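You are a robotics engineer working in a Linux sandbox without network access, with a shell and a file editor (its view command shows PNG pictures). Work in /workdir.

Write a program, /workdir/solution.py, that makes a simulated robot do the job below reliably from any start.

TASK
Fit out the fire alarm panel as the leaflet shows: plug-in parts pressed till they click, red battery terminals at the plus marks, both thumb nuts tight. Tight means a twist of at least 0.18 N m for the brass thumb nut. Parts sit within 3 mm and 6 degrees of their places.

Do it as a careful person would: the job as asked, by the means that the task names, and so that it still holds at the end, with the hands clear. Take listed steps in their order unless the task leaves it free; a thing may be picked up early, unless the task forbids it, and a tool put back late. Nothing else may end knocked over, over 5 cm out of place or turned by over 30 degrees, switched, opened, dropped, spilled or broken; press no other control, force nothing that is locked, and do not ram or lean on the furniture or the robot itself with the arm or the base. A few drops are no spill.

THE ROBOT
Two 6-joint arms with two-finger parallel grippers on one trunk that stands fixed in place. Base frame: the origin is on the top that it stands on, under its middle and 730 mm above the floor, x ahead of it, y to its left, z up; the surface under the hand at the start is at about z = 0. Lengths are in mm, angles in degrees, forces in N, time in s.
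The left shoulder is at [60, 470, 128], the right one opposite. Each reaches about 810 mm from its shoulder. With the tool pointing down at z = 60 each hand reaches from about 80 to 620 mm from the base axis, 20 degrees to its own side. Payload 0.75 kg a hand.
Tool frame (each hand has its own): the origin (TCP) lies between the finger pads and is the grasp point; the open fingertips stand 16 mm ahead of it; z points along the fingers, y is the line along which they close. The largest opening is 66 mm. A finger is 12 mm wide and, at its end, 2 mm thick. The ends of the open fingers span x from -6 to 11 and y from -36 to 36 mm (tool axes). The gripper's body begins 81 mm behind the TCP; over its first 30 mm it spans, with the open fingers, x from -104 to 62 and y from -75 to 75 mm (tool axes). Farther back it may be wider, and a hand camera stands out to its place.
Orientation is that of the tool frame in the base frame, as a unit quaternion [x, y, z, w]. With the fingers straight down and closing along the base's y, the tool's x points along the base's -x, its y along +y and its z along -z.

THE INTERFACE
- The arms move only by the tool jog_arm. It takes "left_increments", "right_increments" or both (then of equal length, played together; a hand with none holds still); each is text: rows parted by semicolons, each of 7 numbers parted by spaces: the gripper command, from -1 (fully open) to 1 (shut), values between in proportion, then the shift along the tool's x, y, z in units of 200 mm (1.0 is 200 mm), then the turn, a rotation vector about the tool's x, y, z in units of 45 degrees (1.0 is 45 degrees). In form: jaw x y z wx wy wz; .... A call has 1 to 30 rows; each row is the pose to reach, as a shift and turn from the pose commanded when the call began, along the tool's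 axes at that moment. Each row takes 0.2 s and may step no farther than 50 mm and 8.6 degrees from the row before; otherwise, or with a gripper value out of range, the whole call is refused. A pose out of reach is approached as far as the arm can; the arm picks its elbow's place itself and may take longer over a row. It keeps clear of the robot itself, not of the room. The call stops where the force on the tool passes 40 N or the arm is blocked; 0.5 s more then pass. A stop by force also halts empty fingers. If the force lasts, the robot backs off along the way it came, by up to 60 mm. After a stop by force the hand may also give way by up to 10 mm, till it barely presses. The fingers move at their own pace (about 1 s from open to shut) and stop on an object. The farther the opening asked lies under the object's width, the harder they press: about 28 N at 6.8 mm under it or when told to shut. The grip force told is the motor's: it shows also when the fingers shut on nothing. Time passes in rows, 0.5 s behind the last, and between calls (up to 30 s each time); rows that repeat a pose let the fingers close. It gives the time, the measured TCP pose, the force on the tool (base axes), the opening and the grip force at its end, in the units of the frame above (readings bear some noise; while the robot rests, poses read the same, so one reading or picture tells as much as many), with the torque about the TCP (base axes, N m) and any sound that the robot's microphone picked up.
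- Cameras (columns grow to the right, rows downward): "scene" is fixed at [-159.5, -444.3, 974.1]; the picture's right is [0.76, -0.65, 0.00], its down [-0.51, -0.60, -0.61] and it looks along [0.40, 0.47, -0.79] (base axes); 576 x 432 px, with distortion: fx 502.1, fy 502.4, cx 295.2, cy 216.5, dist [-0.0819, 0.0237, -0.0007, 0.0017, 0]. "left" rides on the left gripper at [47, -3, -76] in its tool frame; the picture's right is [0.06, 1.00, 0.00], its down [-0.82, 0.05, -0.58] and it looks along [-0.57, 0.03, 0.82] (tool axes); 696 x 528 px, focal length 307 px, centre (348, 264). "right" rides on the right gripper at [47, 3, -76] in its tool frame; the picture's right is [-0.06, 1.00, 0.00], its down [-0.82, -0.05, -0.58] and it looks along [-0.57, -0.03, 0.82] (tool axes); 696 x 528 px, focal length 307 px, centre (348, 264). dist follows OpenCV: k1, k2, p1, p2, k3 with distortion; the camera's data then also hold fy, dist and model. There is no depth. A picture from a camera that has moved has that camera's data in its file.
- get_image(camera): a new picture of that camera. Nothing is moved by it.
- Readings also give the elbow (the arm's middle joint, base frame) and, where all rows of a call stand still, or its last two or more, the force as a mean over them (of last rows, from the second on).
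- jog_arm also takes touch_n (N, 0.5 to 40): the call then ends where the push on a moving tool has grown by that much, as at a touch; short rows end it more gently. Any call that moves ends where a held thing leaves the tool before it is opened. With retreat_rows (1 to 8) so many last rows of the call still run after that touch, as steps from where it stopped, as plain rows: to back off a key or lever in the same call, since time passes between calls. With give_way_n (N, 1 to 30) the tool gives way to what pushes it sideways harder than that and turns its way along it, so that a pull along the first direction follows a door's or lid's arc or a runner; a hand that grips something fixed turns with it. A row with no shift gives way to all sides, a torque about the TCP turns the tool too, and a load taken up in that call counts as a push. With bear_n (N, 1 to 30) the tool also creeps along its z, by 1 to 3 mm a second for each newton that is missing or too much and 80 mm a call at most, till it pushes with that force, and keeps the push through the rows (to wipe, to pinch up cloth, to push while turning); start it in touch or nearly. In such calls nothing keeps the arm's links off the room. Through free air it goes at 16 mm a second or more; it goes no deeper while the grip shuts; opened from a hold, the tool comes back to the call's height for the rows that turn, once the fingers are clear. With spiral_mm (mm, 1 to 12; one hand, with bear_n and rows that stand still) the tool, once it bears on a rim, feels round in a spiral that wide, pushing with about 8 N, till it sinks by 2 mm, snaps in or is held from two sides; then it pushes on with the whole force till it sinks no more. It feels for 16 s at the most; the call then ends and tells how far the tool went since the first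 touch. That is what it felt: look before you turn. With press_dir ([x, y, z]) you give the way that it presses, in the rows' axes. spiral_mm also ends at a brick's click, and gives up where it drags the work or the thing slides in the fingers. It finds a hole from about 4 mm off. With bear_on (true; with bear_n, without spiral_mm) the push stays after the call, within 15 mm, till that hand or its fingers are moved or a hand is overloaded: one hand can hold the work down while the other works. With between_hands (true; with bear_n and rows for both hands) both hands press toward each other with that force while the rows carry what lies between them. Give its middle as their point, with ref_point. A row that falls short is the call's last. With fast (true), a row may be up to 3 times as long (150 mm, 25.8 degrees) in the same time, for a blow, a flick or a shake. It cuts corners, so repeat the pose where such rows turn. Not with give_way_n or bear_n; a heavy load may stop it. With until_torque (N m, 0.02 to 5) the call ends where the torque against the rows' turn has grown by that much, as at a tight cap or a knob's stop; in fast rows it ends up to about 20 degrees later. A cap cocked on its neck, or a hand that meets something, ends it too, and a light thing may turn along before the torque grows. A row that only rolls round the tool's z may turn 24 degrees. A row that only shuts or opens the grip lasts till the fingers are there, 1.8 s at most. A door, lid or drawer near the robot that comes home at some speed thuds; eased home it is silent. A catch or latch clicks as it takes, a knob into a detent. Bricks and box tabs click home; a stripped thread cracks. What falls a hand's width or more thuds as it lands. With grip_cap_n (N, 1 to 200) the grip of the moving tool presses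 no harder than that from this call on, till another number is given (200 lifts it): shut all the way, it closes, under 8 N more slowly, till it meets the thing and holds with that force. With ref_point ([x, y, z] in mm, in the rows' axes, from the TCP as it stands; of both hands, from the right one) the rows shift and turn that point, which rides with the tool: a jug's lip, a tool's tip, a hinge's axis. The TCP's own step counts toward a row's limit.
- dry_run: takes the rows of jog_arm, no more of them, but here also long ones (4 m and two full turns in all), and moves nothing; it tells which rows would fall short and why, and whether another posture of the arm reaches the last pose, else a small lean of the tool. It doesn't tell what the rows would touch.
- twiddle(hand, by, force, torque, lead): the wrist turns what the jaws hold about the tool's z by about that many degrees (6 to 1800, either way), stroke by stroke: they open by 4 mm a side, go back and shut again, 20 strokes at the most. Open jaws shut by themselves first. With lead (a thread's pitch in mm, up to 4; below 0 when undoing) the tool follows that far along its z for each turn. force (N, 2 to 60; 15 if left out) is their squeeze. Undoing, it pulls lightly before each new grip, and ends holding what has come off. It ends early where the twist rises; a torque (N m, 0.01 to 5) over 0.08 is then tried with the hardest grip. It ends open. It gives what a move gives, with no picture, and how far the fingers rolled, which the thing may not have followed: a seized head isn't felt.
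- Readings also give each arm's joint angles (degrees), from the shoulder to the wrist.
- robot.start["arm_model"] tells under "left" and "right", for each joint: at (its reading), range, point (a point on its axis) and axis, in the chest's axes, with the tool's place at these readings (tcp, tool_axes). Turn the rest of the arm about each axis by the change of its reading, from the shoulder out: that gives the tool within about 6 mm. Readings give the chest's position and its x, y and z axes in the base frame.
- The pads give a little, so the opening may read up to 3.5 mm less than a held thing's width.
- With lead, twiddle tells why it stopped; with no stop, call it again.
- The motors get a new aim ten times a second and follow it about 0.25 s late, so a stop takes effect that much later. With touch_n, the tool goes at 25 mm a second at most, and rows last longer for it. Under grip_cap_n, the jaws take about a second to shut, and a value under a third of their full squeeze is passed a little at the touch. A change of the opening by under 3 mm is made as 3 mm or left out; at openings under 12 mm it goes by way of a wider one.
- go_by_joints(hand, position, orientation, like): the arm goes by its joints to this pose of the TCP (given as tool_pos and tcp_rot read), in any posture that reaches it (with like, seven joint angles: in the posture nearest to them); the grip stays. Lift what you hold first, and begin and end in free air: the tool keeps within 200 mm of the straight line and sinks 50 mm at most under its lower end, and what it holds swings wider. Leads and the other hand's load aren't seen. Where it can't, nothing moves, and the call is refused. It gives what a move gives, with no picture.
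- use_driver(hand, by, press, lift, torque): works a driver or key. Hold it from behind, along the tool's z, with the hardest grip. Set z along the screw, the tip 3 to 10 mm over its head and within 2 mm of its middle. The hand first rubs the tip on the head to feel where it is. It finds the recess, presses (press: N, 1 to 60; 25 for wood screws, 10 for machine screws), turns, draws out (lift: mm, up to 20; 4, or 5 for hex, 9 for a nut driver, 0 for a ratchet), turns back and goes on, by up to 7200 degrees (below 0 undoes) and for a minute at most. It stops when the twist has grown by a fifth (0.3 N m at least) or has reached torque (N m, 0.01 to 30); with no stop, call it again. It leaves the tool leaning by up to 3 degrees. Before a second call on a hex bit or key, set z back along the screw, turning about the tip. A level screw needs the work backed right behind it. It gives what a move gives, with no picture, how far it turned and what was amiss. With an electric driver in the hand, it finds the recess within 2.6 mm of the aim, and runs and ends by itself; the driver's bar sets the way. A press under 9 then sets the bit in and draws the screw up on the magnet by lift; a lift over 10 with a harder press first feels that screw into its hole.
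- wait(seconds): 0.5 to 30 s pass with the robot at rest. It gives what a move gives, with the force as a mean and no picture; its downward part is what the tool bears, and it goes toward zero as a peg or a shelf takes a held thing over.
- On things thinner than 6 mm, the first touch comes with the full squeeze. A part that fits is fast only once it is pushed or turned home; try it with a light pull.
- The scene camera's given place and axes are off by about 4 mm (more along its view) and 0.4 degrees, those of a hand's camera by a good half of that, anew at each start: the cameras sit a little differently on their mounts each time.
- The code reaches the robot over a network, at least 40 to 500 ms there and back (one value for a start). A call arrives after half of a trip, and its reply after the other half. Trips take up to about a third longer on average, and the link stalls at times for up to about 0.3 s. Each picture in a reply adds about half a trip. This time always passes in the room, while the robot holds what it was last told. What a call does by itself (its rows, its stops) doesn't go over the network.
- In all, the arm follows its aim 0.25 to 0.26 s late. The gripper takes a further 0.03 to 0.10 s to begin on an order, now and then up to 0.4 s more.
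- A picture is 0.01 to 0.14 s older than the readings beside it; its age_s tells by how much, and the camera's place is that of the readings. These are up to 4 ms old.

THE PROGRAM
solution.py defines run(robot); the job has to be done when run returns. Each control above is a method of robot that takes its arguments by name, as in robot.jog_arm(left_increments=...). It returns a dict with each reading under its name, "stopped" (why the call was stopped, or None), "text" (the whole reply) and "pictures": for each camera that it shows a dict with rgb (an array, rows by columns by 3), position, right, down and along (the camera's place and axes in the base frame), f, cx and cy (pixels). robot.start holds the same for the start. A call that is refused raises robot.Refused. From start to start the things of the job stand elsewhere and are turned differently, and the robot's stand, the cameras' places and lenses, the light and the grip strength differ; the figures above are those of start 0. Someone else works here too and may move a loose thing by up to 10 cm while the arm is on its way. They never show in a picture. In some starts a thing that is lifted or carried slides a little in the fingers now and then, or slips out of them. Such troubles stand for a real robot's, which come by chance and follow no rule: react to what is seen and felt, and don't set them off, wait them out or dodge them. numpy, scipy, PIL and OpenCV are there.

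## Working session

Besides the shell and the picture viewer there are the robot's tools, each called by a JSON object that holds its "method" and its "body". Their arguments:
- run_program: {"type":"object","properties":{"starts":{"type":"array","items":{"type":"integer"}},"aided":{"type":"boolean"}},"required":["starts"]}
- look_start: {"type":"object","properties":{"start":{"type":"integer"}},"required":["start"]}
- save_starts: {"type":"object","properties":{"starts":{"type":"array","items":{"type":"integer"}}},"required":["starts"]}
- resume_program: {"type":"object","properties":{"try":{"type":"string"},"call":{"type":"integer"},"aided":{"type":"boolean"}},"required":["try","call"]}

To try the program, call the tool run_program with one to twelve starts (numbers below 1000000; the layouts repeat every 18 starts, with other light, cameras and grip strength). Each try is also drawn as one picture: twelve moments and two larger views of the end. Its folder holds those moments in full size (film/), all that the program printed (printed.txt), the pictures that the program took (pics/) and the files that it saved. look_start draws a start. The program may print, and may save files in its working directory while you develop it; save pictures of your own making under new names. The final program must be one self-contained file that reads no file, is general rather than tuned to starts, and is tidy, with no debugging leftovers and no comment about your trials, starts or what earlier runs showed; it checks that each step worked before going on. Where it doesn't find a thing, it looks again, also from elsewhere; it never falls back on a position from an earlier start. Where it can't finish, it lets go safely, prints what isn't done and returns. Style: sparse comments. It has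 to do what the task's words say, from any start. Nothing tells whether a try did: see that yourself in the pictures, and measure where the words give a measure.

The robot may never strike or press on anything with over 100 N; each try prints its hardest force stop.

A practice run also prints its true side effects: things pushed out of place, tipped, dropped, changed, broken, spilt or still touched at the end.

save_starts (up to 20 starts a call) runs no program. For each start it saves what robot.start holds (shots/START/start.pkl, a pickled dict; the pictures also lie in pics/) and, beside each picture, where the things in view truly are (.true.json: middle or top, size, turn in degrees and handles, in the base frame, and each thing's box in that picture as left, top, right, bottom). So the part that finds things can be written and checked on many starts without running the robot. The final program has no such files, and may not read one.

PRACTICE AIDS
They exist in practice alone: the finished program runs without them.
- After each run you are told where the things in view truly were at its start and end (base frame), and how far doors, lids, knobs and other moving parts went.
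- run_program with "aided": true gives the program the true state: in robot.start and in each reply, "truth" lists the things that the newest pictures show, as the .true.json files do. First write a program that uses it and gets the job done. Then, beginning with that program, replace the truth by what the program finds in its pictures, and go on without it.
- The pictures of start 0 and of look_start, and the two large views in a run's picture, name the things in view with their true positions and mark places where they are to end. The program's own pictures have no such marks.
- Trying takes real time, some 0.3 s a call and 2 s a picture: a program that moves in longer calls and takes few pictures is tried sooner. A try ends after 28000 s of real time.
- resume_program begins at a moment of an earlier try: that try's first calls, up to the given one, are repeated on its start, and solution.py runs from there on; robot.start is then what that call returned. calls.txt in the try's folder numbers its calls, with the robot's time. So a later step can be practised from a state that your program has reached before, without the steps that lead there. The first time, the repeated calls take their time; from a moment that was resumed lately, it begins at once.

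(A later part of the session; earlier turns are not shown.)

{"method": "run_program", "body": {"starts": [0,1,2]}}

```text
start 0: the program crashed; ended at 28 s after 19 calls; force stops 0; side effects: none; picture: runs/006_start0/film.png
truly, at the start (base frame, mm): standby battery middle [426.0, -213.0, 29.0], turned -86.0 degrees; standby battery middle [438.0, -320.0, 29.0], turned 113.0 degrees; red clamp bar middle [335.0, -273.0, 5.0], turned -78.0 degrees; red zone module middle [250.0, 251.0, 9.0], turned -86.0 degrees; green terminal plug middle [123.0, 151.0, 8.0], turned -147.0 degrees; yellow zone module middle [202.0, 421.0, 9.0], turned 10.0 degrees; green terminal plug middle [225.0, 95.0, 8.0], turned 14.0 degrees; green zone module middle [424.0, 292.0, 9.0], turned 109.0 degrees; green terminal plug middle [182.0, 168.0, 8.0], turned 94.0 degrees; blue zone module middle [361.0, 490.0, 9.0], turned 147.0 degrees; green terminal plug middle [201.0, 49.0, 8.0], turned -13.0 degrees; purple fuse middle [553.0, 421.0, 6.0], turned 35.0 degrees; orange fuse middle [492.0, 272.0, 6.0], turned -148.0 degrees; brown fuse middle [333.0, 308.0, 6.0], turned 118.0 degrees; white relay middle [288.0, 320.0, 11.0], turned 90.0 degrees; white relay middle [582.0, 315.0, 11.0], turned -14.0 degrees
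truly, at the end (base frame, mm): standby battery middle [426.0, -213.0, 29.0], turned -86.0 degrees; standby battery middle [438.0, -320.0, 29.0], turned 113.0 degrees; red clamp bar middle [335.0, -273.0, 5.0], turned -78.0 degrees; red zone module middle [250.0, 251.0, 9.0], turned -86.0 degrees; green terminal plug middle [123.0, 151.0, 8.0], turned -147.0 degrees; yellow zone module middle [202.0, 421.0, 9.0], turned 10.0 degrees; green terminal plug middle [225.0, 95.0, 8.0], turned 14.0 degrees; green zone module middle [424.0, 292.0, 9.0], turned 109.0 degrees; green terminal plug middle [182.0, 168.0, 8.0], turned 94.0 degrees; blue zone module middle [361.0, 490.0, 9.0], turned 147.0 degrees; green terminal plug middle [201.0, 49.0, 8.0], turned -13.0 degrees; purple fuse middle [553.0, 421.0, 6.0], turned 35.0 degrees; orange fuse middle [492.0, 272.0, 6.0], turned -148.0 degrees; brown fuse middle [333.0, 308.0, 6.0], turned 118.0 degrees; white relay middle [288.0, 320.0, 11.0], turned 90.0 degrees; white relay middle [582.0, 315.0, 11.0], turned -14.0 degrees
Traceback (most recent call last):
  File "solution.py", line 692, in run
    b=Bench(robot); b.calibrate()
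                    ~~~~~~~~~~~^^
  File "solution.py", line 674, in calibrate
    self.find_panel()
    ~~~~~~~~~~~~~~~^^
  File "solution.py", line 653, in find_panel
    raise Trouble('the panel was not found')
<run_path>.Trouble: the panel was not found

start 1: the program crashed; ended at 27 s after 19 calls; force stops 0; side effects: none; picture: runs/006_start1/film.png
truly, at the start (base frame, mm): standby battery middle [441.0, -256.0, 29.0], turned 136.0 degrees; standby battery middle [270.0, -269.0, 29.0], turned 30.0 degrees; red clamp bar middle [355.0, -316.0, 5.0], turned 99.0 degrees; red zone module middle [506.0, 342.0, 9.0], turned 133.0 degrees; green terminal plug middle [258.0, 201.0, 8.0], turned -83.0 degrees; yellow zone module middle [438.0, 247.0, 9.0], turned -121.0 degrees; green terminal plug middle [251.0, 75.0, 8.0], turned -121.0 degrees; green zone module middle [179.0, 335.0, 9.0], turned -172.0 degrees; green terminal plug middle [160.0, 11.0, 8.0], turned -175.0 degrees; blue zone module middle [186.0, 181.0, 9.0], turned -57.0 degrees; green terminal plug middle [209.0, -56.0, 8.0], turned 30.0 degrees; purple fuse middle [122.0, 262.0, 6.0], turned 135.0 degrees; orange fuse middle [275.0, 334.0, 6.0], turned 114.0 degrees; brown fuse middle [259.0, 397.0, 6.0], turned 9.0 degrees; white relay middle [533.0, 270.0, 11.0], turned 35.0 degrees; white relay middle [322.0, 227.0, 11.0], turned -36.0 degrees
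truly, at the end (base frame, mm): standby battery middle [441.0, -256.0, 29.0], turned 136.0 degrees; standby battery middle [270.0, -269.0, 29.0], turned 30.0 degrees; red clamp bar middle [355.0, -316.0, 5.0], turned 99.0 degrees; red zone module middle [506.0, 342.0, 9.0], turned 133.0 degrees; green terminal plug middle [258.0, 201.0, 8.0], turned -83.0 degrees; yellow zone module middle [438.0, 247.0, 9.0], turned -121.0 degrees; green terminal plug middle [251.0, 75.0, 8.0], turned -121.0 degrees; green zone module middle [179.0, 335.0, 9.0], turned -172.0 degrees; green terminal plug middle [160.0, 11.0, 8.0], turned -175.0 degrees; blue zone module middle [186.0, 181.0, 9.0], turned -57.0 degrees; green terminal plug middle [209.0, -56.0, 8.0], turned 30.0 degrees; purple fuse middle [122.0, 262.0, 6.0], turned 135.0 degrees; orange fuse middle [275.0, 334.0, 6.0], turned 114.0 degrees; brown fuse middle [259.0, 397.0, 6.0], turned 9.0 degrees; white relay middle [533.0, 270.0, 11.0], turned 35.0 degrees; white relay middle [322.0, 227.0, 11.0], turned -36.0 degrees
Traceback (most recent call last):
  File "solution.py", line 692, in run
    b=Bench(robot); b.calibrate()
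                    ~~~~~~~~~~~^^
  File "solution.py", line 674, in calibrate
    self.find_panel()
    ~~~~~~~~~~~~~~~^^
  File "solution.py", line 653, in find_panel
    raise Trouble('the panel was not found')
<run_path>.Trouble: the panel was not found

start 2: the program ran to its end; ended at 101 s after 60 calls; force stops 0; side effects: none; picture: runs/006_start2/film.png
truly, at the start (base frame, mm): standby battery middle [448.0, -240.0, 29.0], turned -176.0 degrees; standby battery middle [545.0, -307.0, 29.0], turned 49.0 degrees; red clamp bar middle [378.0, -338.0, 5.0], turned 85.0 degrees; red zone module middle [158.0, 26.0, 9.0], turned -82.0 degrees; green terminal plug middle [242.0, 144.0, 11.0], turned -105.0 degrees; yellow zone module middle [222.0, 207.0, 9.0], turned -112.0 degrees; green terminal plug middle [223.0, 50.0, 8.0], turned 140.0 degrees; green zone module middle [498.0, 363.0, 9.0], turned 0.0 degrees; green terminal plug middle [212.0, -35.0, 8.0], turned 175.0 degrees; blue zone module middle [240.0, 388.0, 9.0], turned -36.0 degrees; green terminal plug middle [230.0, -84.0, 8.0], turned 120.0 degrees; purple fuse middle [331.0, 259.0, 6.0], turned 69.0 degrees; orange fuse middle [416.0, 256.0, 6.0], turned -173.0 degrees; brown fuse middle [384.0, 363.0, 6.0], turned -105.0 degrees; white relay middle [480.0, 281.0, 11.0], turned 85.0 degrees; white relay middle [183.0, 311.0, 11.0], turned 94.0 degrees
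truly, at the end (base frame, mm): standby battery middle [448.0, -240.0, 29.0], turned -176.0 degrees; standby battery middle [545.0, -307.0, 29.0], turned 49.0 degrees; red clamp bar middle [378.0, -338.0, 5.0], turned 85.0 degrees; red zone module middle [158.0, 26.0, 9.0], turned -82.0 degrees; green terminal plug middle [242.0, 144.0, 11.0], turned -105.0 degrees; yellow zone module middle [222.0, 207.0, 9.0], turned -112.0 degrees; green terminal plug middle [223.0, 50.0, 8.0], turned 140.0 degrees; green zone module middle [498.0, 363.0, 9.0], turned 0.0 degrees; green terminal plug middle [212.0, -35.0, 8.0], turned 175.0 degrees; blue zone module middle [240.0, 388.0, 9.0], turned -36.0 degrees; green terminal plug middle [230.0, -84.0, 8.0], turned 120.0 degrees; orange fuse middle [416.0, 256.0, 6.0], turned -173.0 degrees; brown fuse middle [384.0, 363.0, 6.0], turned -105.0 degrees; white relay middle [480.0, 281.0, 11.0], turned 85.0 degrees; white relay middle [183.0, 311.0, 11.0], turned 94.0 degrees; clear fuse cover middle [114.0, -129.0, 15.0], turned 63.0 degrees
```

```bash
cd /workdir/runs; ls; cat 006*/log.txt | cut -c1-220 | head -50
```

```text
002_start1
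003_start0
004_start0
005_start0
006_start0
006_start1
006_start2
5/5 board (430.25262451171875, 124.7917709350586) (139.76803588867188, 186.32876586914062) 1.8055590391159058
7/7 board (430.360107421875, 125.80319213867188) (124.38080596923828, 182.90846252441406) 0.8035145998001099
10/9 board (406.8363952636719, 136.32421875) (178.35780334472656, 172.31524658203125) 88.39759063720703
10/9 first fit 0.44040150564617314 797
14/11 board (451.7779541015625, 127.66960144042969) (184.1324462890625, 89.01717376708984) 89.77970886230469
16/13 board (432.21234130859375, 125.05709075927734) (122.66664123535156, 182.81314086914062) 2.054596424102783
18/15 board (431.9955139160156, 124.98336791992188) (123.91690063476562, 183.04530334472656) 1.9534484148025513
21/17 board (433.947021484375, 124.66824340820312) (146.21730041503906, 191.29623413085938) 0.36198198795318604
24/19 board (430.2153625488281, 126.07792663574219) (123.71470642089844, 182.84959411621094) 0.3702075481414795
28/21 board (421.86309814453125, 136.77093505859375) (162.46009826660156, 186.27896118164062) 87.77973175048828
6/5 board (436.4324645996094, 86.72850799560547) (184.02346801757812, 131.70806884765625) 88.28820037841797
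8/7 board (433.62164306640625, 85.7726821899414) (125.8278579711914, 181.2541961669922) 0.3084924817085266
11/9 board (397.8461608886719, 102.44557189941406) (167.82803344726562, 170.6487579345703) 86.67916107177734
11/9 first fit 0.5189340813464236 713
15/11 board (433.6121826171875, 88.73448181152344) (182.33773803710938, 125.67990112304688) 87.43922424316406
16/13 board (433.37432861328125, 85.209228515625) (182.84388732910156, 130.47901916503906) 89.02143859863281
19/15 board (448.34466552734375, 63.82469177246094) (183.595703125, 200.46006774902344) 0.391475111246109
19/15 first fit 0.34375 512
21/17 board (432.3174133300781, 86.14917755126953) (126.07560729980469, 181.32467651367188) 0.278519868850708
23/19 board (434.0487976074219, 83.34900665283203) (182.04112243652344, 129.9145965576172) 89.06861114501953
26/21 board (423.52392578125, 119.49712371826172) (116.55061340332031, 187.1279754638672) 84.34601593017578
6/5 board (401.021484375, 74.69099426269531) (179.5585479736328, 188.10513305664062) 1.4070919752120972
6/5 first fit 0.9052369077306733 802
8/7    panel 1 left 0.80 1009 doubt [2.16 2.03 1.86] cam [-1.6   0.47  0.61 -0.37  0.07 -0.19]
11/9    panel 2 left 0.81 815 doubt [3.63 3.36 1.24] cam [-1.27 -1.54 -0.59 -0.3   0.23  0.16]
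16/11    panel 3 left 0.79 938 doubt [1.98 2.12 1.7 ] cam [-0.95 -0.55 -1.71 -0.05  0.3  -0.28]
20/13    panel 4 left 0.89 825 doubt [1.65 1.35 1.78] cam [-1.24 -0.35  2.3  -0.22 -0.11 -0.29]
26/15    panel 5 left 0.89 899 doubt [1.05 1.3  0.76] cam [ 1.07  0.69  0.96  0.06  0.1  -0.06]
32/17 fingers left 0.8926174496644296 149 [-2.54 -1.11  3.23]
35/19    panel 7 right 0.83 1038 doubt [32.58 27.2  20.46] cam [-4.52 -5.24  2.96 -0.4  -0.34 -1.14]
40/21    panel 8 right 0.89 785 doubt [3.74 3.47 1.23] cam [ 1.48 -0.29 -0.46  0.2  -0.23  0.2 ]
46/23    panel 9 right 0.81 1103 doubt [2.01 1.86 1.57] cam [ 1.79 -0.12  0.53 -0.24  0.39 -0.  ]
49/25    panel 10 right 0.84 796 doubt [1.72 1.26 1.61] cam [-0.07 -0.06  1.08  0.47  0.08  0.19]
55/27    panel 11 right 0.93 821 doubt [1.06 1.33 0.7 ] cam [ 0.42  0.83  0.27 -0.1   0.17 -0.01]
61/29 fingers right 1.0 136 [ 0.35 -1.13 -2.87]
61/29 calibration [389.67  -2.07   2.49  -0.07  -0.81  -0.5    0.03   2.98  -0.19  -2.42   0.1   -0.06   0.01  -0.07  -2.28  -0.43   3.8    0.1   -0.21  -0.48  -0.01  -0.5    0.35  -0.1   -0.06   0.97   0.06  -0.01
   0.    -0.31   1.07  -1.08  -2.24   0.17  -0.16   0.  ]
66/30       settle [ 0.5   0.11  1.79  0.35 -0.16 -0.08]
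67/31       settle [-0.38 -0.5  -0.12  0.17  0.17 -0.07]
68/33       settle [ 0.44 -1.16  0.74 -0.39 -0.17 -0.06]
69/34       settle [ 1.07  0.35 -0.28 -0.31  0.05 -0.13]
70/35       settle [-0.5   1.04  0.38  0.42  0.03  0.35]
71/36       settle [-0.77 -0.77 -1.01 -0.15  0.07 -0.29]
74/39       settle [ 0.14  0.05  0.05 -0.12 -0.01  0.27]
76/41       settle [ 1.75  2.06 -1.7  -0.19 -0.    0.07]
77/42       settle [ 0.66 -0.77  0.08 -0.01  0.01 -0.05]
78/43       settle [-0.35 -0.28  0.1  -0.01  0.18  0.03]
85/46       settle [-0.5   0.6   0.96 -0.   -0.07  0.35]
86/47       settle [-0.7   1.   -0.74  0.08  0.17  0.02]
87/48       settle [ 0.3   0.01  0.16  0.   -0.24  0.19]
```

```bash
cd /workdir; ls -la . src dev runs; wc -l src/*
```

```text
.:
total 76
drwxr-xr-x  9 agent agent  4096 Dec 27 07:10 .
drwxr-xr-x 22 root  root   4096 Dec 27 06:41 ..
drwxr-xr-x  2 agent agent  4096 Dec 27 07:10 __pycache__
drwxr-xr-x  2 agent agent  4096 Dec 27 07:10 dev
drwxr-xr-x  2 agent agent  4096 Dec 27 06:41 pics
drwxr-xr-x  9 agent agent  4096 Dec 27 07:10 runs
drwxr-xr-x 20 agent agent  4096 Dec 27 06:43 shots
-rw-r--r--  1 agent agent 33488 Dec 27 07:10 solution.py
drwxr-xr-x  2 agent agent  4096 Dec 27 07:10 src
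drwxr-xr-x  3 agent agent  4096 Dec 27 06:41 start0

dev:
total 64
drwxr-xr-x 2 agent agent 4096 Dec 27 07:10 .
drwxr-xr-x 9 agent agent 4096 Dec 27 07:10 ..
-rw-r--r-- 1 agent agent 3408 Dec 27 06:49 base.py
-rwxr-xr-x 1 agent agent  156 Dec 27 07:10 build.sh
-rw-r--r-- 1 agent agent 6170 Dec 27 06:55 edge0.py
-rw-r--r-- 1 agent agent 2215 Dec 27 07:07 fitfinger.py
-rw-r--r-- 1 agent agent 3088 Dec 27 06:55 fitpanel.py
-rw-r--r-- 1 agent agent  677 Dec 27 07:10 main_survey.py
-rw-r--r-- 1 agent agent  839 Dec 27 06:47 mont.py
-rw-r--r-- 1 agent agent  761 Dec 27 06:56 t1.py
-rw-r--r-- 1 agent agent 1335 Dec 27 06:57 t2.py
-rw-r--r-- 1 agent agent  954 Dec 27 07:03 t3.py
-rw-r--r-- 1 agent agent 2301 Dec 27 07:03 t4.py
-rw-r--r-- 1 agent agent 1557 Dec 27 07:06 t5.py
-rw-r--r-- 1 agent agent  760 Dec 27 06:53 util.py

runs:
total 36
drwxr-xr-x 9 agent agent 4096 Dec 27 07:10 .
drwxr-xr-x 9 agent agent 4096 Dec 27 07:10 ..
drwxr-xr-x 3 agent agent 4096 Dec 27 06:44 002_start1
drwxr-xr-x 4 agent agent 4096 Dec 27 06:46 003_start0
drwxr-xr-x 5 agent agent 4096 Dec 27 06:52 004_start0
drwxr-xr-x 5 agent agent 4096 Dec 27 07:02 005_start0
drwxr-xr-x 4 agent agent 4096 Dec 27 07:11 006_start0
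drwxr-xr-x 4 agent agent 4096 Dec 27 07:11 006_start1
drwxr-xr-x 4 agent agent 4096 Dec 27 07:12 006_start2

src:
total 48
drwxr-xr-x 2 agent agent  4096 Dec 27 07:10 .
drwxr-xr-x 9 agent agent  4096 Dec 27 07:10 ..
-rw-r--r-- 1 agent agent  3966 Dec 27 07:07 00_geometry.py
-rw-r--r-- 1 agent agent  2347 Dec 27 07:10 10_things.py
-rw-r--r-- 1 agent agent 10151 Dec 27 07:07 20_edges.py
-rw-r--r-- 1 agent agent 10663 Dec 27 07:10 30_arm.py
-rw-r--r-- 1 agent agent  5684 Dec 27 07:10 60_setup.py
  127 src/00_geometry.py
   47 src/10_things.py
  175 src/20_edges.py
  232 src/30_arm.py
  107 src/60_setup.py
  688 total
```

```bash
cd /workdir; cat src/00_geometry.py src/10_things.py src/20_edges.py
```

```text
"""Fits out the fire alarm panel. Lengths in mm, angles in degrees, poses as 4x4 matrices."""
import itertools
import os, pickle  # DBG

import cv2
import numpy as np
from scipy.spatial.transform import Rotation

np.set_printoptions(suppress=True, linewidth=200, precision=2)  # DBG
DBG = dict(file=None, pics=[], time=0.0, calls=0)  # DBG
def log(*a):  # DBG
    if DBG['file']: print('%.0f/%d' % (DBG['time'], DBG['calls']), *a, file=DBG['file'], flush=True)  # DBG


class Trouble(Exception):
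    """A step went wrong and has to be tried again."""


# ---------------------------------------------------------------- geometry

def pose(axes=np.eye(3), place=(0, 0, 0)):
    T = np.eye(4)
    T[:3, :3], T[:3, 3] = axes, place
    return T


def shift(x=0.0, y=0.0, z=0.0):
    return pose(place=(x, y, z))


def turn(axis, angle):
    i, j = {'x': (1, 2), 'y': (2, 0), 'z': (0, 1)}[axis]
    T = np.eye(4)
    T[i, i] = T[j, j] = np.cos(np.radians(angle))
    T[j, i] = np.sin(np.radians(angle))
    T[i, j] = -T[j, i]
    return T


def inv(T):
    return pose(T[:3, :3].T, -T[:3, :3].T @ T[:3, 3])


def carry(T, points):
    return np.asarray(points, float) @ T[:3, :3].T + T[:3, 3]


def nudge(T, twist):
    """Shifts a pose and turns it about its own origin, both in the outer axes."""
    return pose(Rotation.from_rotvec(twist[3:], degrees=True).as_matrix() @ T[:3, :3], T[:3, 3] + twist[:3])


def offset(A, B):
    """The twist that nudges B into A."""
    return np.r_[A[:3, 3] - B[:3, 3], Rotation.from_matrix(A[:3, :3] @ B[:3, :3].T).as_rotvec(degrees=True)]


def size(v):
    return float(np.linalg.norm(v))


def unit(v):
    return v / (np.linalg.norm(v, axis=-1, keepdims=True) + 1e-12)


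def heading(v):
    return float(np.degrees(np.arctan2(v[1], v[0])))


def wrap(angle, period=360):
    return (angle + period / 2) % period - period / 2


DOWN = turn('y', 180)


def pointing(place, yaw=0.0, lean=0.0):
    """A tool pose, fingers down; the camera faces along yaw, and lean swings the fingers that way."""
    return shift(*place) @ turn('z', yaw) @ turn('y', -lean) @ DOWN


def rectangle(x, y, a, b):
    return np.array([x, y]) + np.array([[-a, -b], [a, -b], [a, b], [-a, b]]) / 2


def circle(x, y, diameter, sides=16):
    a = np.arange(sides) * 2 * np.pi / sides
    return np.array([x, y]) + np.c_[np.cos(a), np.sin(a)] * diameter / 2


class Solid:
    """A convex body between two rings of corners."""

    def __init__(self, low, high, colour):
        self.low, self.high, self.colour = low, high, colour
        self.corners = np.r_[low, high]
        cap = np.cross(high[1] - high[0], high[2] - high[1])
        normals = unit(np.r_[np.cross(np.roll(low, -1, 0) - low, high - low), [cap, cap]])
        anchors = np.r_[low, high[:1], low[:1]]
        self.normals = normals * np.sign(((anchors - self.corners.mean(0)) * normals).sum(1))[:, None]
        self.levels = (self.normals * anchors).sum(1)
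        self.edges = np.stack([np.r_[high, low, low], np.r_[np.roll(high, -1, 0), np.roll(low, -1, 0), high]], 1)

    def moved(self, T):
        return Solid(carry(T, self.low), carry(T, self.high), self.colour)

    def depth(self, points):
        """How far points lie inside (negative outside)."""
        return (self.levels - points @ self.normals.T).min(-1)


def prism(outline, z0, z1, colour=(0, 0, 0)):
    ones = np.ones(len(outline))
    return Solid(np.c_[outline, z0 * ones], np.c_[outline, z1 * ones], colour)


def frame(x, y, a, b, wall, z0, z1, colour):
    sides = [rectangle(x + s * (a + wall) / 2, y, wall, b + 2 * wall) for s in (-1, 1)]
    sides += [rectangle(x, y + s * (b + wall) / 2, a, wall) for s in (-1, 1)]
    return [prism(side, z0, z1, colour) for side in sides]


def ring(x, y, inner, outer, z0, z1, colour, sides=12):
    a, b = circle(x, y, inner, sides), circle(x, y, outer, sides)
    return [prism(np.array([a[i - 1], b[i - 1], b[i], a[i]]), z0, z1, colour) for i in range(sides)]


# ---------------------------------------------------------------- the panel and the hand
# The work frame is the panel's: origin on the table under its middle, x toward the plus marks, z up.

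TABLE = np.array([130.0, 130.0, 130.0])
BLACK = (30, 30, 30)
BOARD_TOP, BLOCK_TOP, FLOOR_TOP, RIM_TOP = 8.7, 14.2, 3.0, 20.7
ZONES = {'blue': (12, (30, 70, 160)), 'green': (52, (40, 135, 60)),
         'yellow': (92, (190, 145, 25)), 'red': (132, (160, 40, 35))}
FUSES = {'brown': (74, (120, 75, 55)), 'orange': (102, (205, 100, 35)), 'purple': (130, (100, 55, 155))}
RELAYS, BAYS, STUDS = (-13, 28), (-125, -80), (-156, -49)
STUD_TOP = 72.0


def panel_solids():
    solids = [prism(rectangle(0, 0, 194, 324), 0, FLOOR_TOP, (150, 145, 130)),
              prism(rectangle(0, 60, 179.6, 187.8), FLOOR_TOP, BOARD_TOP, (45, 90, 55)),
              prism(rectangle(-58, 102, 32.8, 78.6), BOARD_TOP, BLOCK_TOP, (52, 48, 50))]
    solids += frame(0, 0, 193.8, 323.8, 3.1, 0, RIM_TOP, (175, 170, 155))
    solids += ring(12, -20, 14.5, 21.7, BOARD_TOP, BLOCK_TOP, (180, 180, 175))
    for y, colour in ZONES.values():
        solids += frame(55, y, 43.7, 15.7, 2.4, BOARD_TOP, BLOCK_TOP, colour)
        solids += frame(-2, y, 12.7, 18.7, 2.3, BOARD_TOP, BLOCK_TOP, BLACK)
    for y, colour in FUSES.values():
        solids += frame(-58, y, 20.6, 10.6, 2.4, BLOCK_TOP, BLOCK_TOP + 5.5, colour)
    for y in RELAYS:
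        solids += frame(-58, y, 25.7, 18.7, 2.3, BOARD_TOP, BLOCK_TOP, BLACK)
    for y in BAYS:
        solids += frame(0, y, 98.6, 25.7, 2.8, FLOOR_TOP, BLOCK_TOP, BLACK)
        solids += [prism(rectangle(x, y, 17.7, 17.7), FLOOR_TOP, FLOOR_TOP + 0.1, colour)
                   for x, colour in ((68, (150, 40, 35)), (-68, (40, 40, 40)))]
    return solids


# A finger's cross-sections along the tool's z: z, x from, x to, inner face, outer face.
FINGER = [(16, -2.8, 7.4, 0.2, 1.9), (-14, -13.7, 12.6, 3.3, 16.9), (-33, -27, 24, 5, 24), (-52, -26, 24, 7, 25)]
TIP = np.array([2.3, 0.0, 16.0])


def finger_solids(gap, pieces=3):
    solids = []
    for side in (-1, 1):
        rings = [np.array([[x, side * (gap / 2 + y), z] for x, y in ((x0, y0), (x1, y0), (x1, y1), (x0, y1))], float)
                 for z, x0, x1, y0, y1 in FINGER]
        solids += [Solid(rings[i], rings[i + 1], BLACK) for i in range(pieces)]
    return solids


# ---------------------------------------------------------------- fitting models to pictures

class View:
    """A hand camera's picture, with the pose that it is believed to have."""

    def __init__(self, picture, camera, mount, gap):
        self.camera, self.mount, self.gap = camera, mount, gap
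        self.f, self.centre = picture['f'], np.array([picture['cx'], picture['cy']], float)
        self.image = picture['rgb'].astype(np.float32)
        self.height, self.width = self.image.shape[:2]
        self.free = ~self.covered([solid.moved(camera @ inv(mount)) for solid in finger_solids(gap)], 4, True)

    def project(self, points):
        seen = carry(inv(self.camera), points)
        return seen[..., :2] / np.maximum(seen[..., 2:], 1.0) * self.f + self.centre

    def rays(self, pixels):
        flat = (np.asarray(pixels, float) - self.centre) / self.f
        return np.concatenate([flat, np.ones_like(flat[..., :1])], -1) @ self.camera[:3, :3].T

    def at_height(self, pixels, z):
        rays = self.rays(pixels)
        return self.camera[:3, 3] + rays * (z - self.camera[2, 3]) / np.minimum(rays[..., 2:], -1e-3)

    def shows(self, points, margin=5):
        uv = self.project(points)
        inside = ((uv >= margin) & (uv < np.array([self.width, self.height]) - margin)).all(-1)
        inside &= carry(inv(self.camera), points)[..., 2] > 15
        cell = np.where(inside[..., None], uv, 0).astype(int)
        return inside & self.free[cell[..., 1], cell[..., 0]]

    def covered(self, solids, grow=0, to_bottom=False):
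        mask = np.zeros((self.height, self.width), np.uint8)
        for solid in solids:
            if carry(inv(self.camera), solid.corners)[:, 2].max() < 15:
                continue
            uv = np.clip(self.project(solid.corners), -4000, 4000)
            if to_bottom:
                uv = np.r_[uv, np.c_[uv[len(uv) // 2:, 0], np.full(len(uv) // 2, self.height)]]
            cv2.fillConvexPoly(mask, cv2.convexHull(np.round(uv).astype(np.int32)), 1)
        return cv2.dilate(mask, np.ones((2 * grow + 1,) * 2, np.uint8)) > 0

    def sample(self, pixels, image=None):
        grid = np.asarray(pixels, np.float32).reshape(len(pixels), -1, 2)
        values = cv2.remap(self.image if image is None else image, grid, None, cv2.INTER_LINEAR,
                           borderMode=cv2.BORDER_REPLICATE)
        return values.reshape(*np.shape(pixels)[:-1], -1)


class Model:
    """Solids whose edges can be looked for in a picture."""

    def __init__(self, solids):
        self.solids = solids
        counts = [len(s.levels) for s in solids]
        self.first = np.cumsum([0] + counts[:-1])
        self.owner = np.repeat(np.arange(len(solids)), counts)
        self.normals = np.vstack([s.normals for s in solids]).astype(np.float32)
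        self.levels = np.concatenate([s.levels for s in solids]).astype(np.float32)
        self.colours = np.array([s.colour for s in solids], float)[self.owner]
        self.edges = np.vstack([s.edges for s in solids])
        self.edge_owner = np.repeat(np.arange(len(solids)), [len(s.edges) for s in solids])
        self.corners = np.vstack([s.corners for s in solids])

    def cast(self, view, T, pixels):
        """The solid (or -1), the face and the depth seen at these pixels."""
        slope = (view.rays(pixels) @ T[:3, :3]).astype(np.float32) @ self.normals.T
        slope[np.abs(slope) < 1e-9] = 1e-9
        reach = (self.levels - self.normals @ carry(inv(T), view.camera[:3, 3]).astype(np.float32)) / slope
        entries = np.where(slope < 0, reach, -1e9)
        enter = np.maximum.reduceat(entries, self.first, 1)
        leave = np.minimum.reduceat(np.where(slope > 0, reach, 1e9), self.first, 1)
        enter = np.where((enter < leave) & (enter > 0), enter, 1e9)
        solid, depth = enter.argmin(1), enter.min(1)
        face = np.where(self.owner == solid[:, None], entries, -2e9).argmax(1)
        return np.where(depth < 1e8, solid, -1), face, depth

    def marks(self, view, T, spacing, ground=TABLE):
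        """Visible points on the edges: place, normal in the picture, colour step, solids on both sides."""
        start, along = self.edges[:, 0], self.edges[:, 1] - self.edges[:, 0]
        ends = np.clip(view.project(carry(T, self.edges)), -700, 1400)
        length = np.linalg.norm(ends[:, 1] - ends[:, 0], axis=1)
        count = np.maximum(np.round(length / spacing), length > spacing / 2).astype(int)
        edge = np.repeat(np.arange(len(count)), count)
        part = (np.arange(len(edge)) - np.repeat(np.cumsum(count) - count, count) + 0.5) / count[edge]
        points = start[edge] + along[edge] * part[:, None]
        keep = view.shows(carry(T, points))
        points, edge = points[keep], edge[keep]
        uv = view.project(carry(T, points))
        normal = unit(view.project(carry(T, points + 0.01 * along[edge])) - uv)[:, ::-1] * [-1, 1]
        depth = carry(inv(view.camera) @ T, points)[:, 2]
        shades = self.colours * (0.58 + 0.42 * np.clip(self.normals @ T[2, :3], 0, 1))[:, None]
        own, clear, step, sides = False, True, 0, []
        for side in (-1, 1):
            solid, face, seen = self.cast(view, T, uv + 0.6 * side * normal)
            own = own | (solid == self.edge_owner[edge]) & (np.abs(seen - depth) < 3)
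            clear = clear & (seen > depth - 3)
            step = step + side * np.where(solid[:, None] < 0, ground, shades[face])
            sides.append(solid)
        keep = own & clear & (np.linalg.norm(step, axis=1) > 9)
        return points[keep], normal[keep], step[keep], np.stack(sides, 1)[keep]


def find_edges(view, pixels, normals, steps, reach, signed):
    """The shift along each normal to the edge that fits the colour step best, and its weight."""
    run = np.arange(-reach - 1, reach + 1.01, 0.5)
    line = pixels[:, None] + normals[:, None] * run[:, None]
    tangent = (normals[:, ::-1] * [1, -1])[:, None]
    profile = sum(view.sample(line + tangent * k) for k in (-1.5, 0, 1.5)) / 3
    change, run = profile[:, 3:] - profile[:, :-3], (run[3:] + run[:-3]) / 2
    gain = np.where(signed[:, None], (change * unit(steps)[:, None]).sum(2), np.linalg.norm(change, axis=2))
    peak = (gain[:, 1:-1] >= gain[:, 2:]) & (gain[:, 1:-1] > gain[:, :-2])
    score = np.where(peak, gain[:, 1:-1] * (1 - 0.5 * (run[1:-1] / reach) ** 2), -1)
    best, row = score.argmax(1) + 1, np.arange(len(pixels))
    a, b, c = gain[row, best - 1], gain[row, best], gain[row, best + 1]
    found = (score.max(1) > 3.5) & (b > 0.1 * np.linalg.norm(steps, axis=1))
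    moves = run[best] + 0.5 * np.clip((a - c) / (2 * (a - 2 * b + c) - 1e-9), -0.5, 0.5)
    return moves, np.where(found, np.minimum(b / 25, 1), 0)


class Fit:
    """A model's pose refined on a picture's edges, under a Gaussian prior on its twist from the guess."""

    def __init__(self, model, view, guess, spread, reaches=(6, 4, 2.5, 2), spacing=5, ground=TABLE, choose=None):
        spread = np.asarray(spread, float)
        prior = np.linalg.inv(spread) if spread.ndim == 2 else np.diag(spread ** -2)
        self.pose, self.share, self.count, self.information, marked = guess, 0.0, 0, np.zeros((6, 6)), None
        for reach in reaches:
            if marked is None or np.abs(offset(self.pose, marked) / [4, 4, 4, 2, 2, 2]).max() > 1:
                marked = self.pose
                points, normals, steps, sides = model.marks(view, marked, spacing, ground)
                use, signed = choose(points, steps, sides) if choose else (np.ones(len(points), bool),) * 2
                points, normals, steps, sides, signed = (a[use] for a in (points, normals, steps, sides, signed))
            if len(points) < 8:
                self.share, self.count = 0.0, 0
                return
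            pixels = view.project(carry(self.pose, points))
            moves, strength = find_edges(view, pixels, normals, steps, reach, signed)
            goal = (pixels * normals).sum(1) + moves
            for softness in (1.0, 0.5, 0.33, 0.33):
                world = carry(self.pose, points)
                seen = carry(inv(view.camera), world)
                miss = goal - (view.project(world) * normals).sum(1)
                pull = np.c_[normals, -(normals * seen[:, :2]).sum(1) / seen[:, 2]] * view.f / seen[:, 2:]
                pull = pull @ view.camera[:3, :3].T
                J = np.c_[pull, np.radians(np.cross(world - self.pose[:3, 3], pull))]
                weight = 2.5 * strength / (1 + (miss / (softness * reach)) ** 2) ** 2
                self.information = J.T @ (J * weight[:, None])
                wish = J.T @ (weight * miss) + prior @ offset(guess, self.pose)
                self.pose = nudge(self.pose, np.linalg.solve(self.information + prior, wish))
            self.points, self.sides, self.count = points, sides, len(points)
            self.matched = (strength > 0) & (np.abs(miss) < 1)
            self.share = float(self.matched.mean())


def best_of(model, view, guesses, reach, spacing=14):
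    """Among poses, each slid over the picture by up to reach pixels, the one that lies best on edges."""
    soft = cv2.GaussianBlur(view.image, (0, 0), 1.5)
    slopes = np.concatenate([cv2.Sobel(soft, -1, 1, 0), cv2.Sobel(soft, -1, 0, 1)], 2) * view.free[..., None] / 8
    points, normals, steps, _ = model.marks(view, guesses[0], spacing)
    if len(points) < 20:
        return guesses[0]
    wanted = np.c_[unit(steps) * normals[:, :1], unit(steps) * normals[:, 1:]].astype(np.float32)
    slides = np.array(list(itertools.product(np.arange(-reach, reach + 1, 2), repeat=2)))
    found = []
    for guess in guesses:
        pixels = np.round(view.project(carry(guess, points))).astype(int)
        cell = np.clip(pixels + slides[:, None], 0, [view.width - 1, view.height - 1])
        score = np.clip((slopes[cell[..., 1], cell[..., 0]] * wanted).sum(2), -6, 6).mean(1)
        found.append((score.max(), guess, slides[score.argmax()]))
    _, guess, slide = max(found, key=lambda item: item[0])
    middle = carry(guess, points).mean(0)
    return shift(*(view.at_height(view.project(middle) + slide, middle[2]) - middle)) @ guess
```

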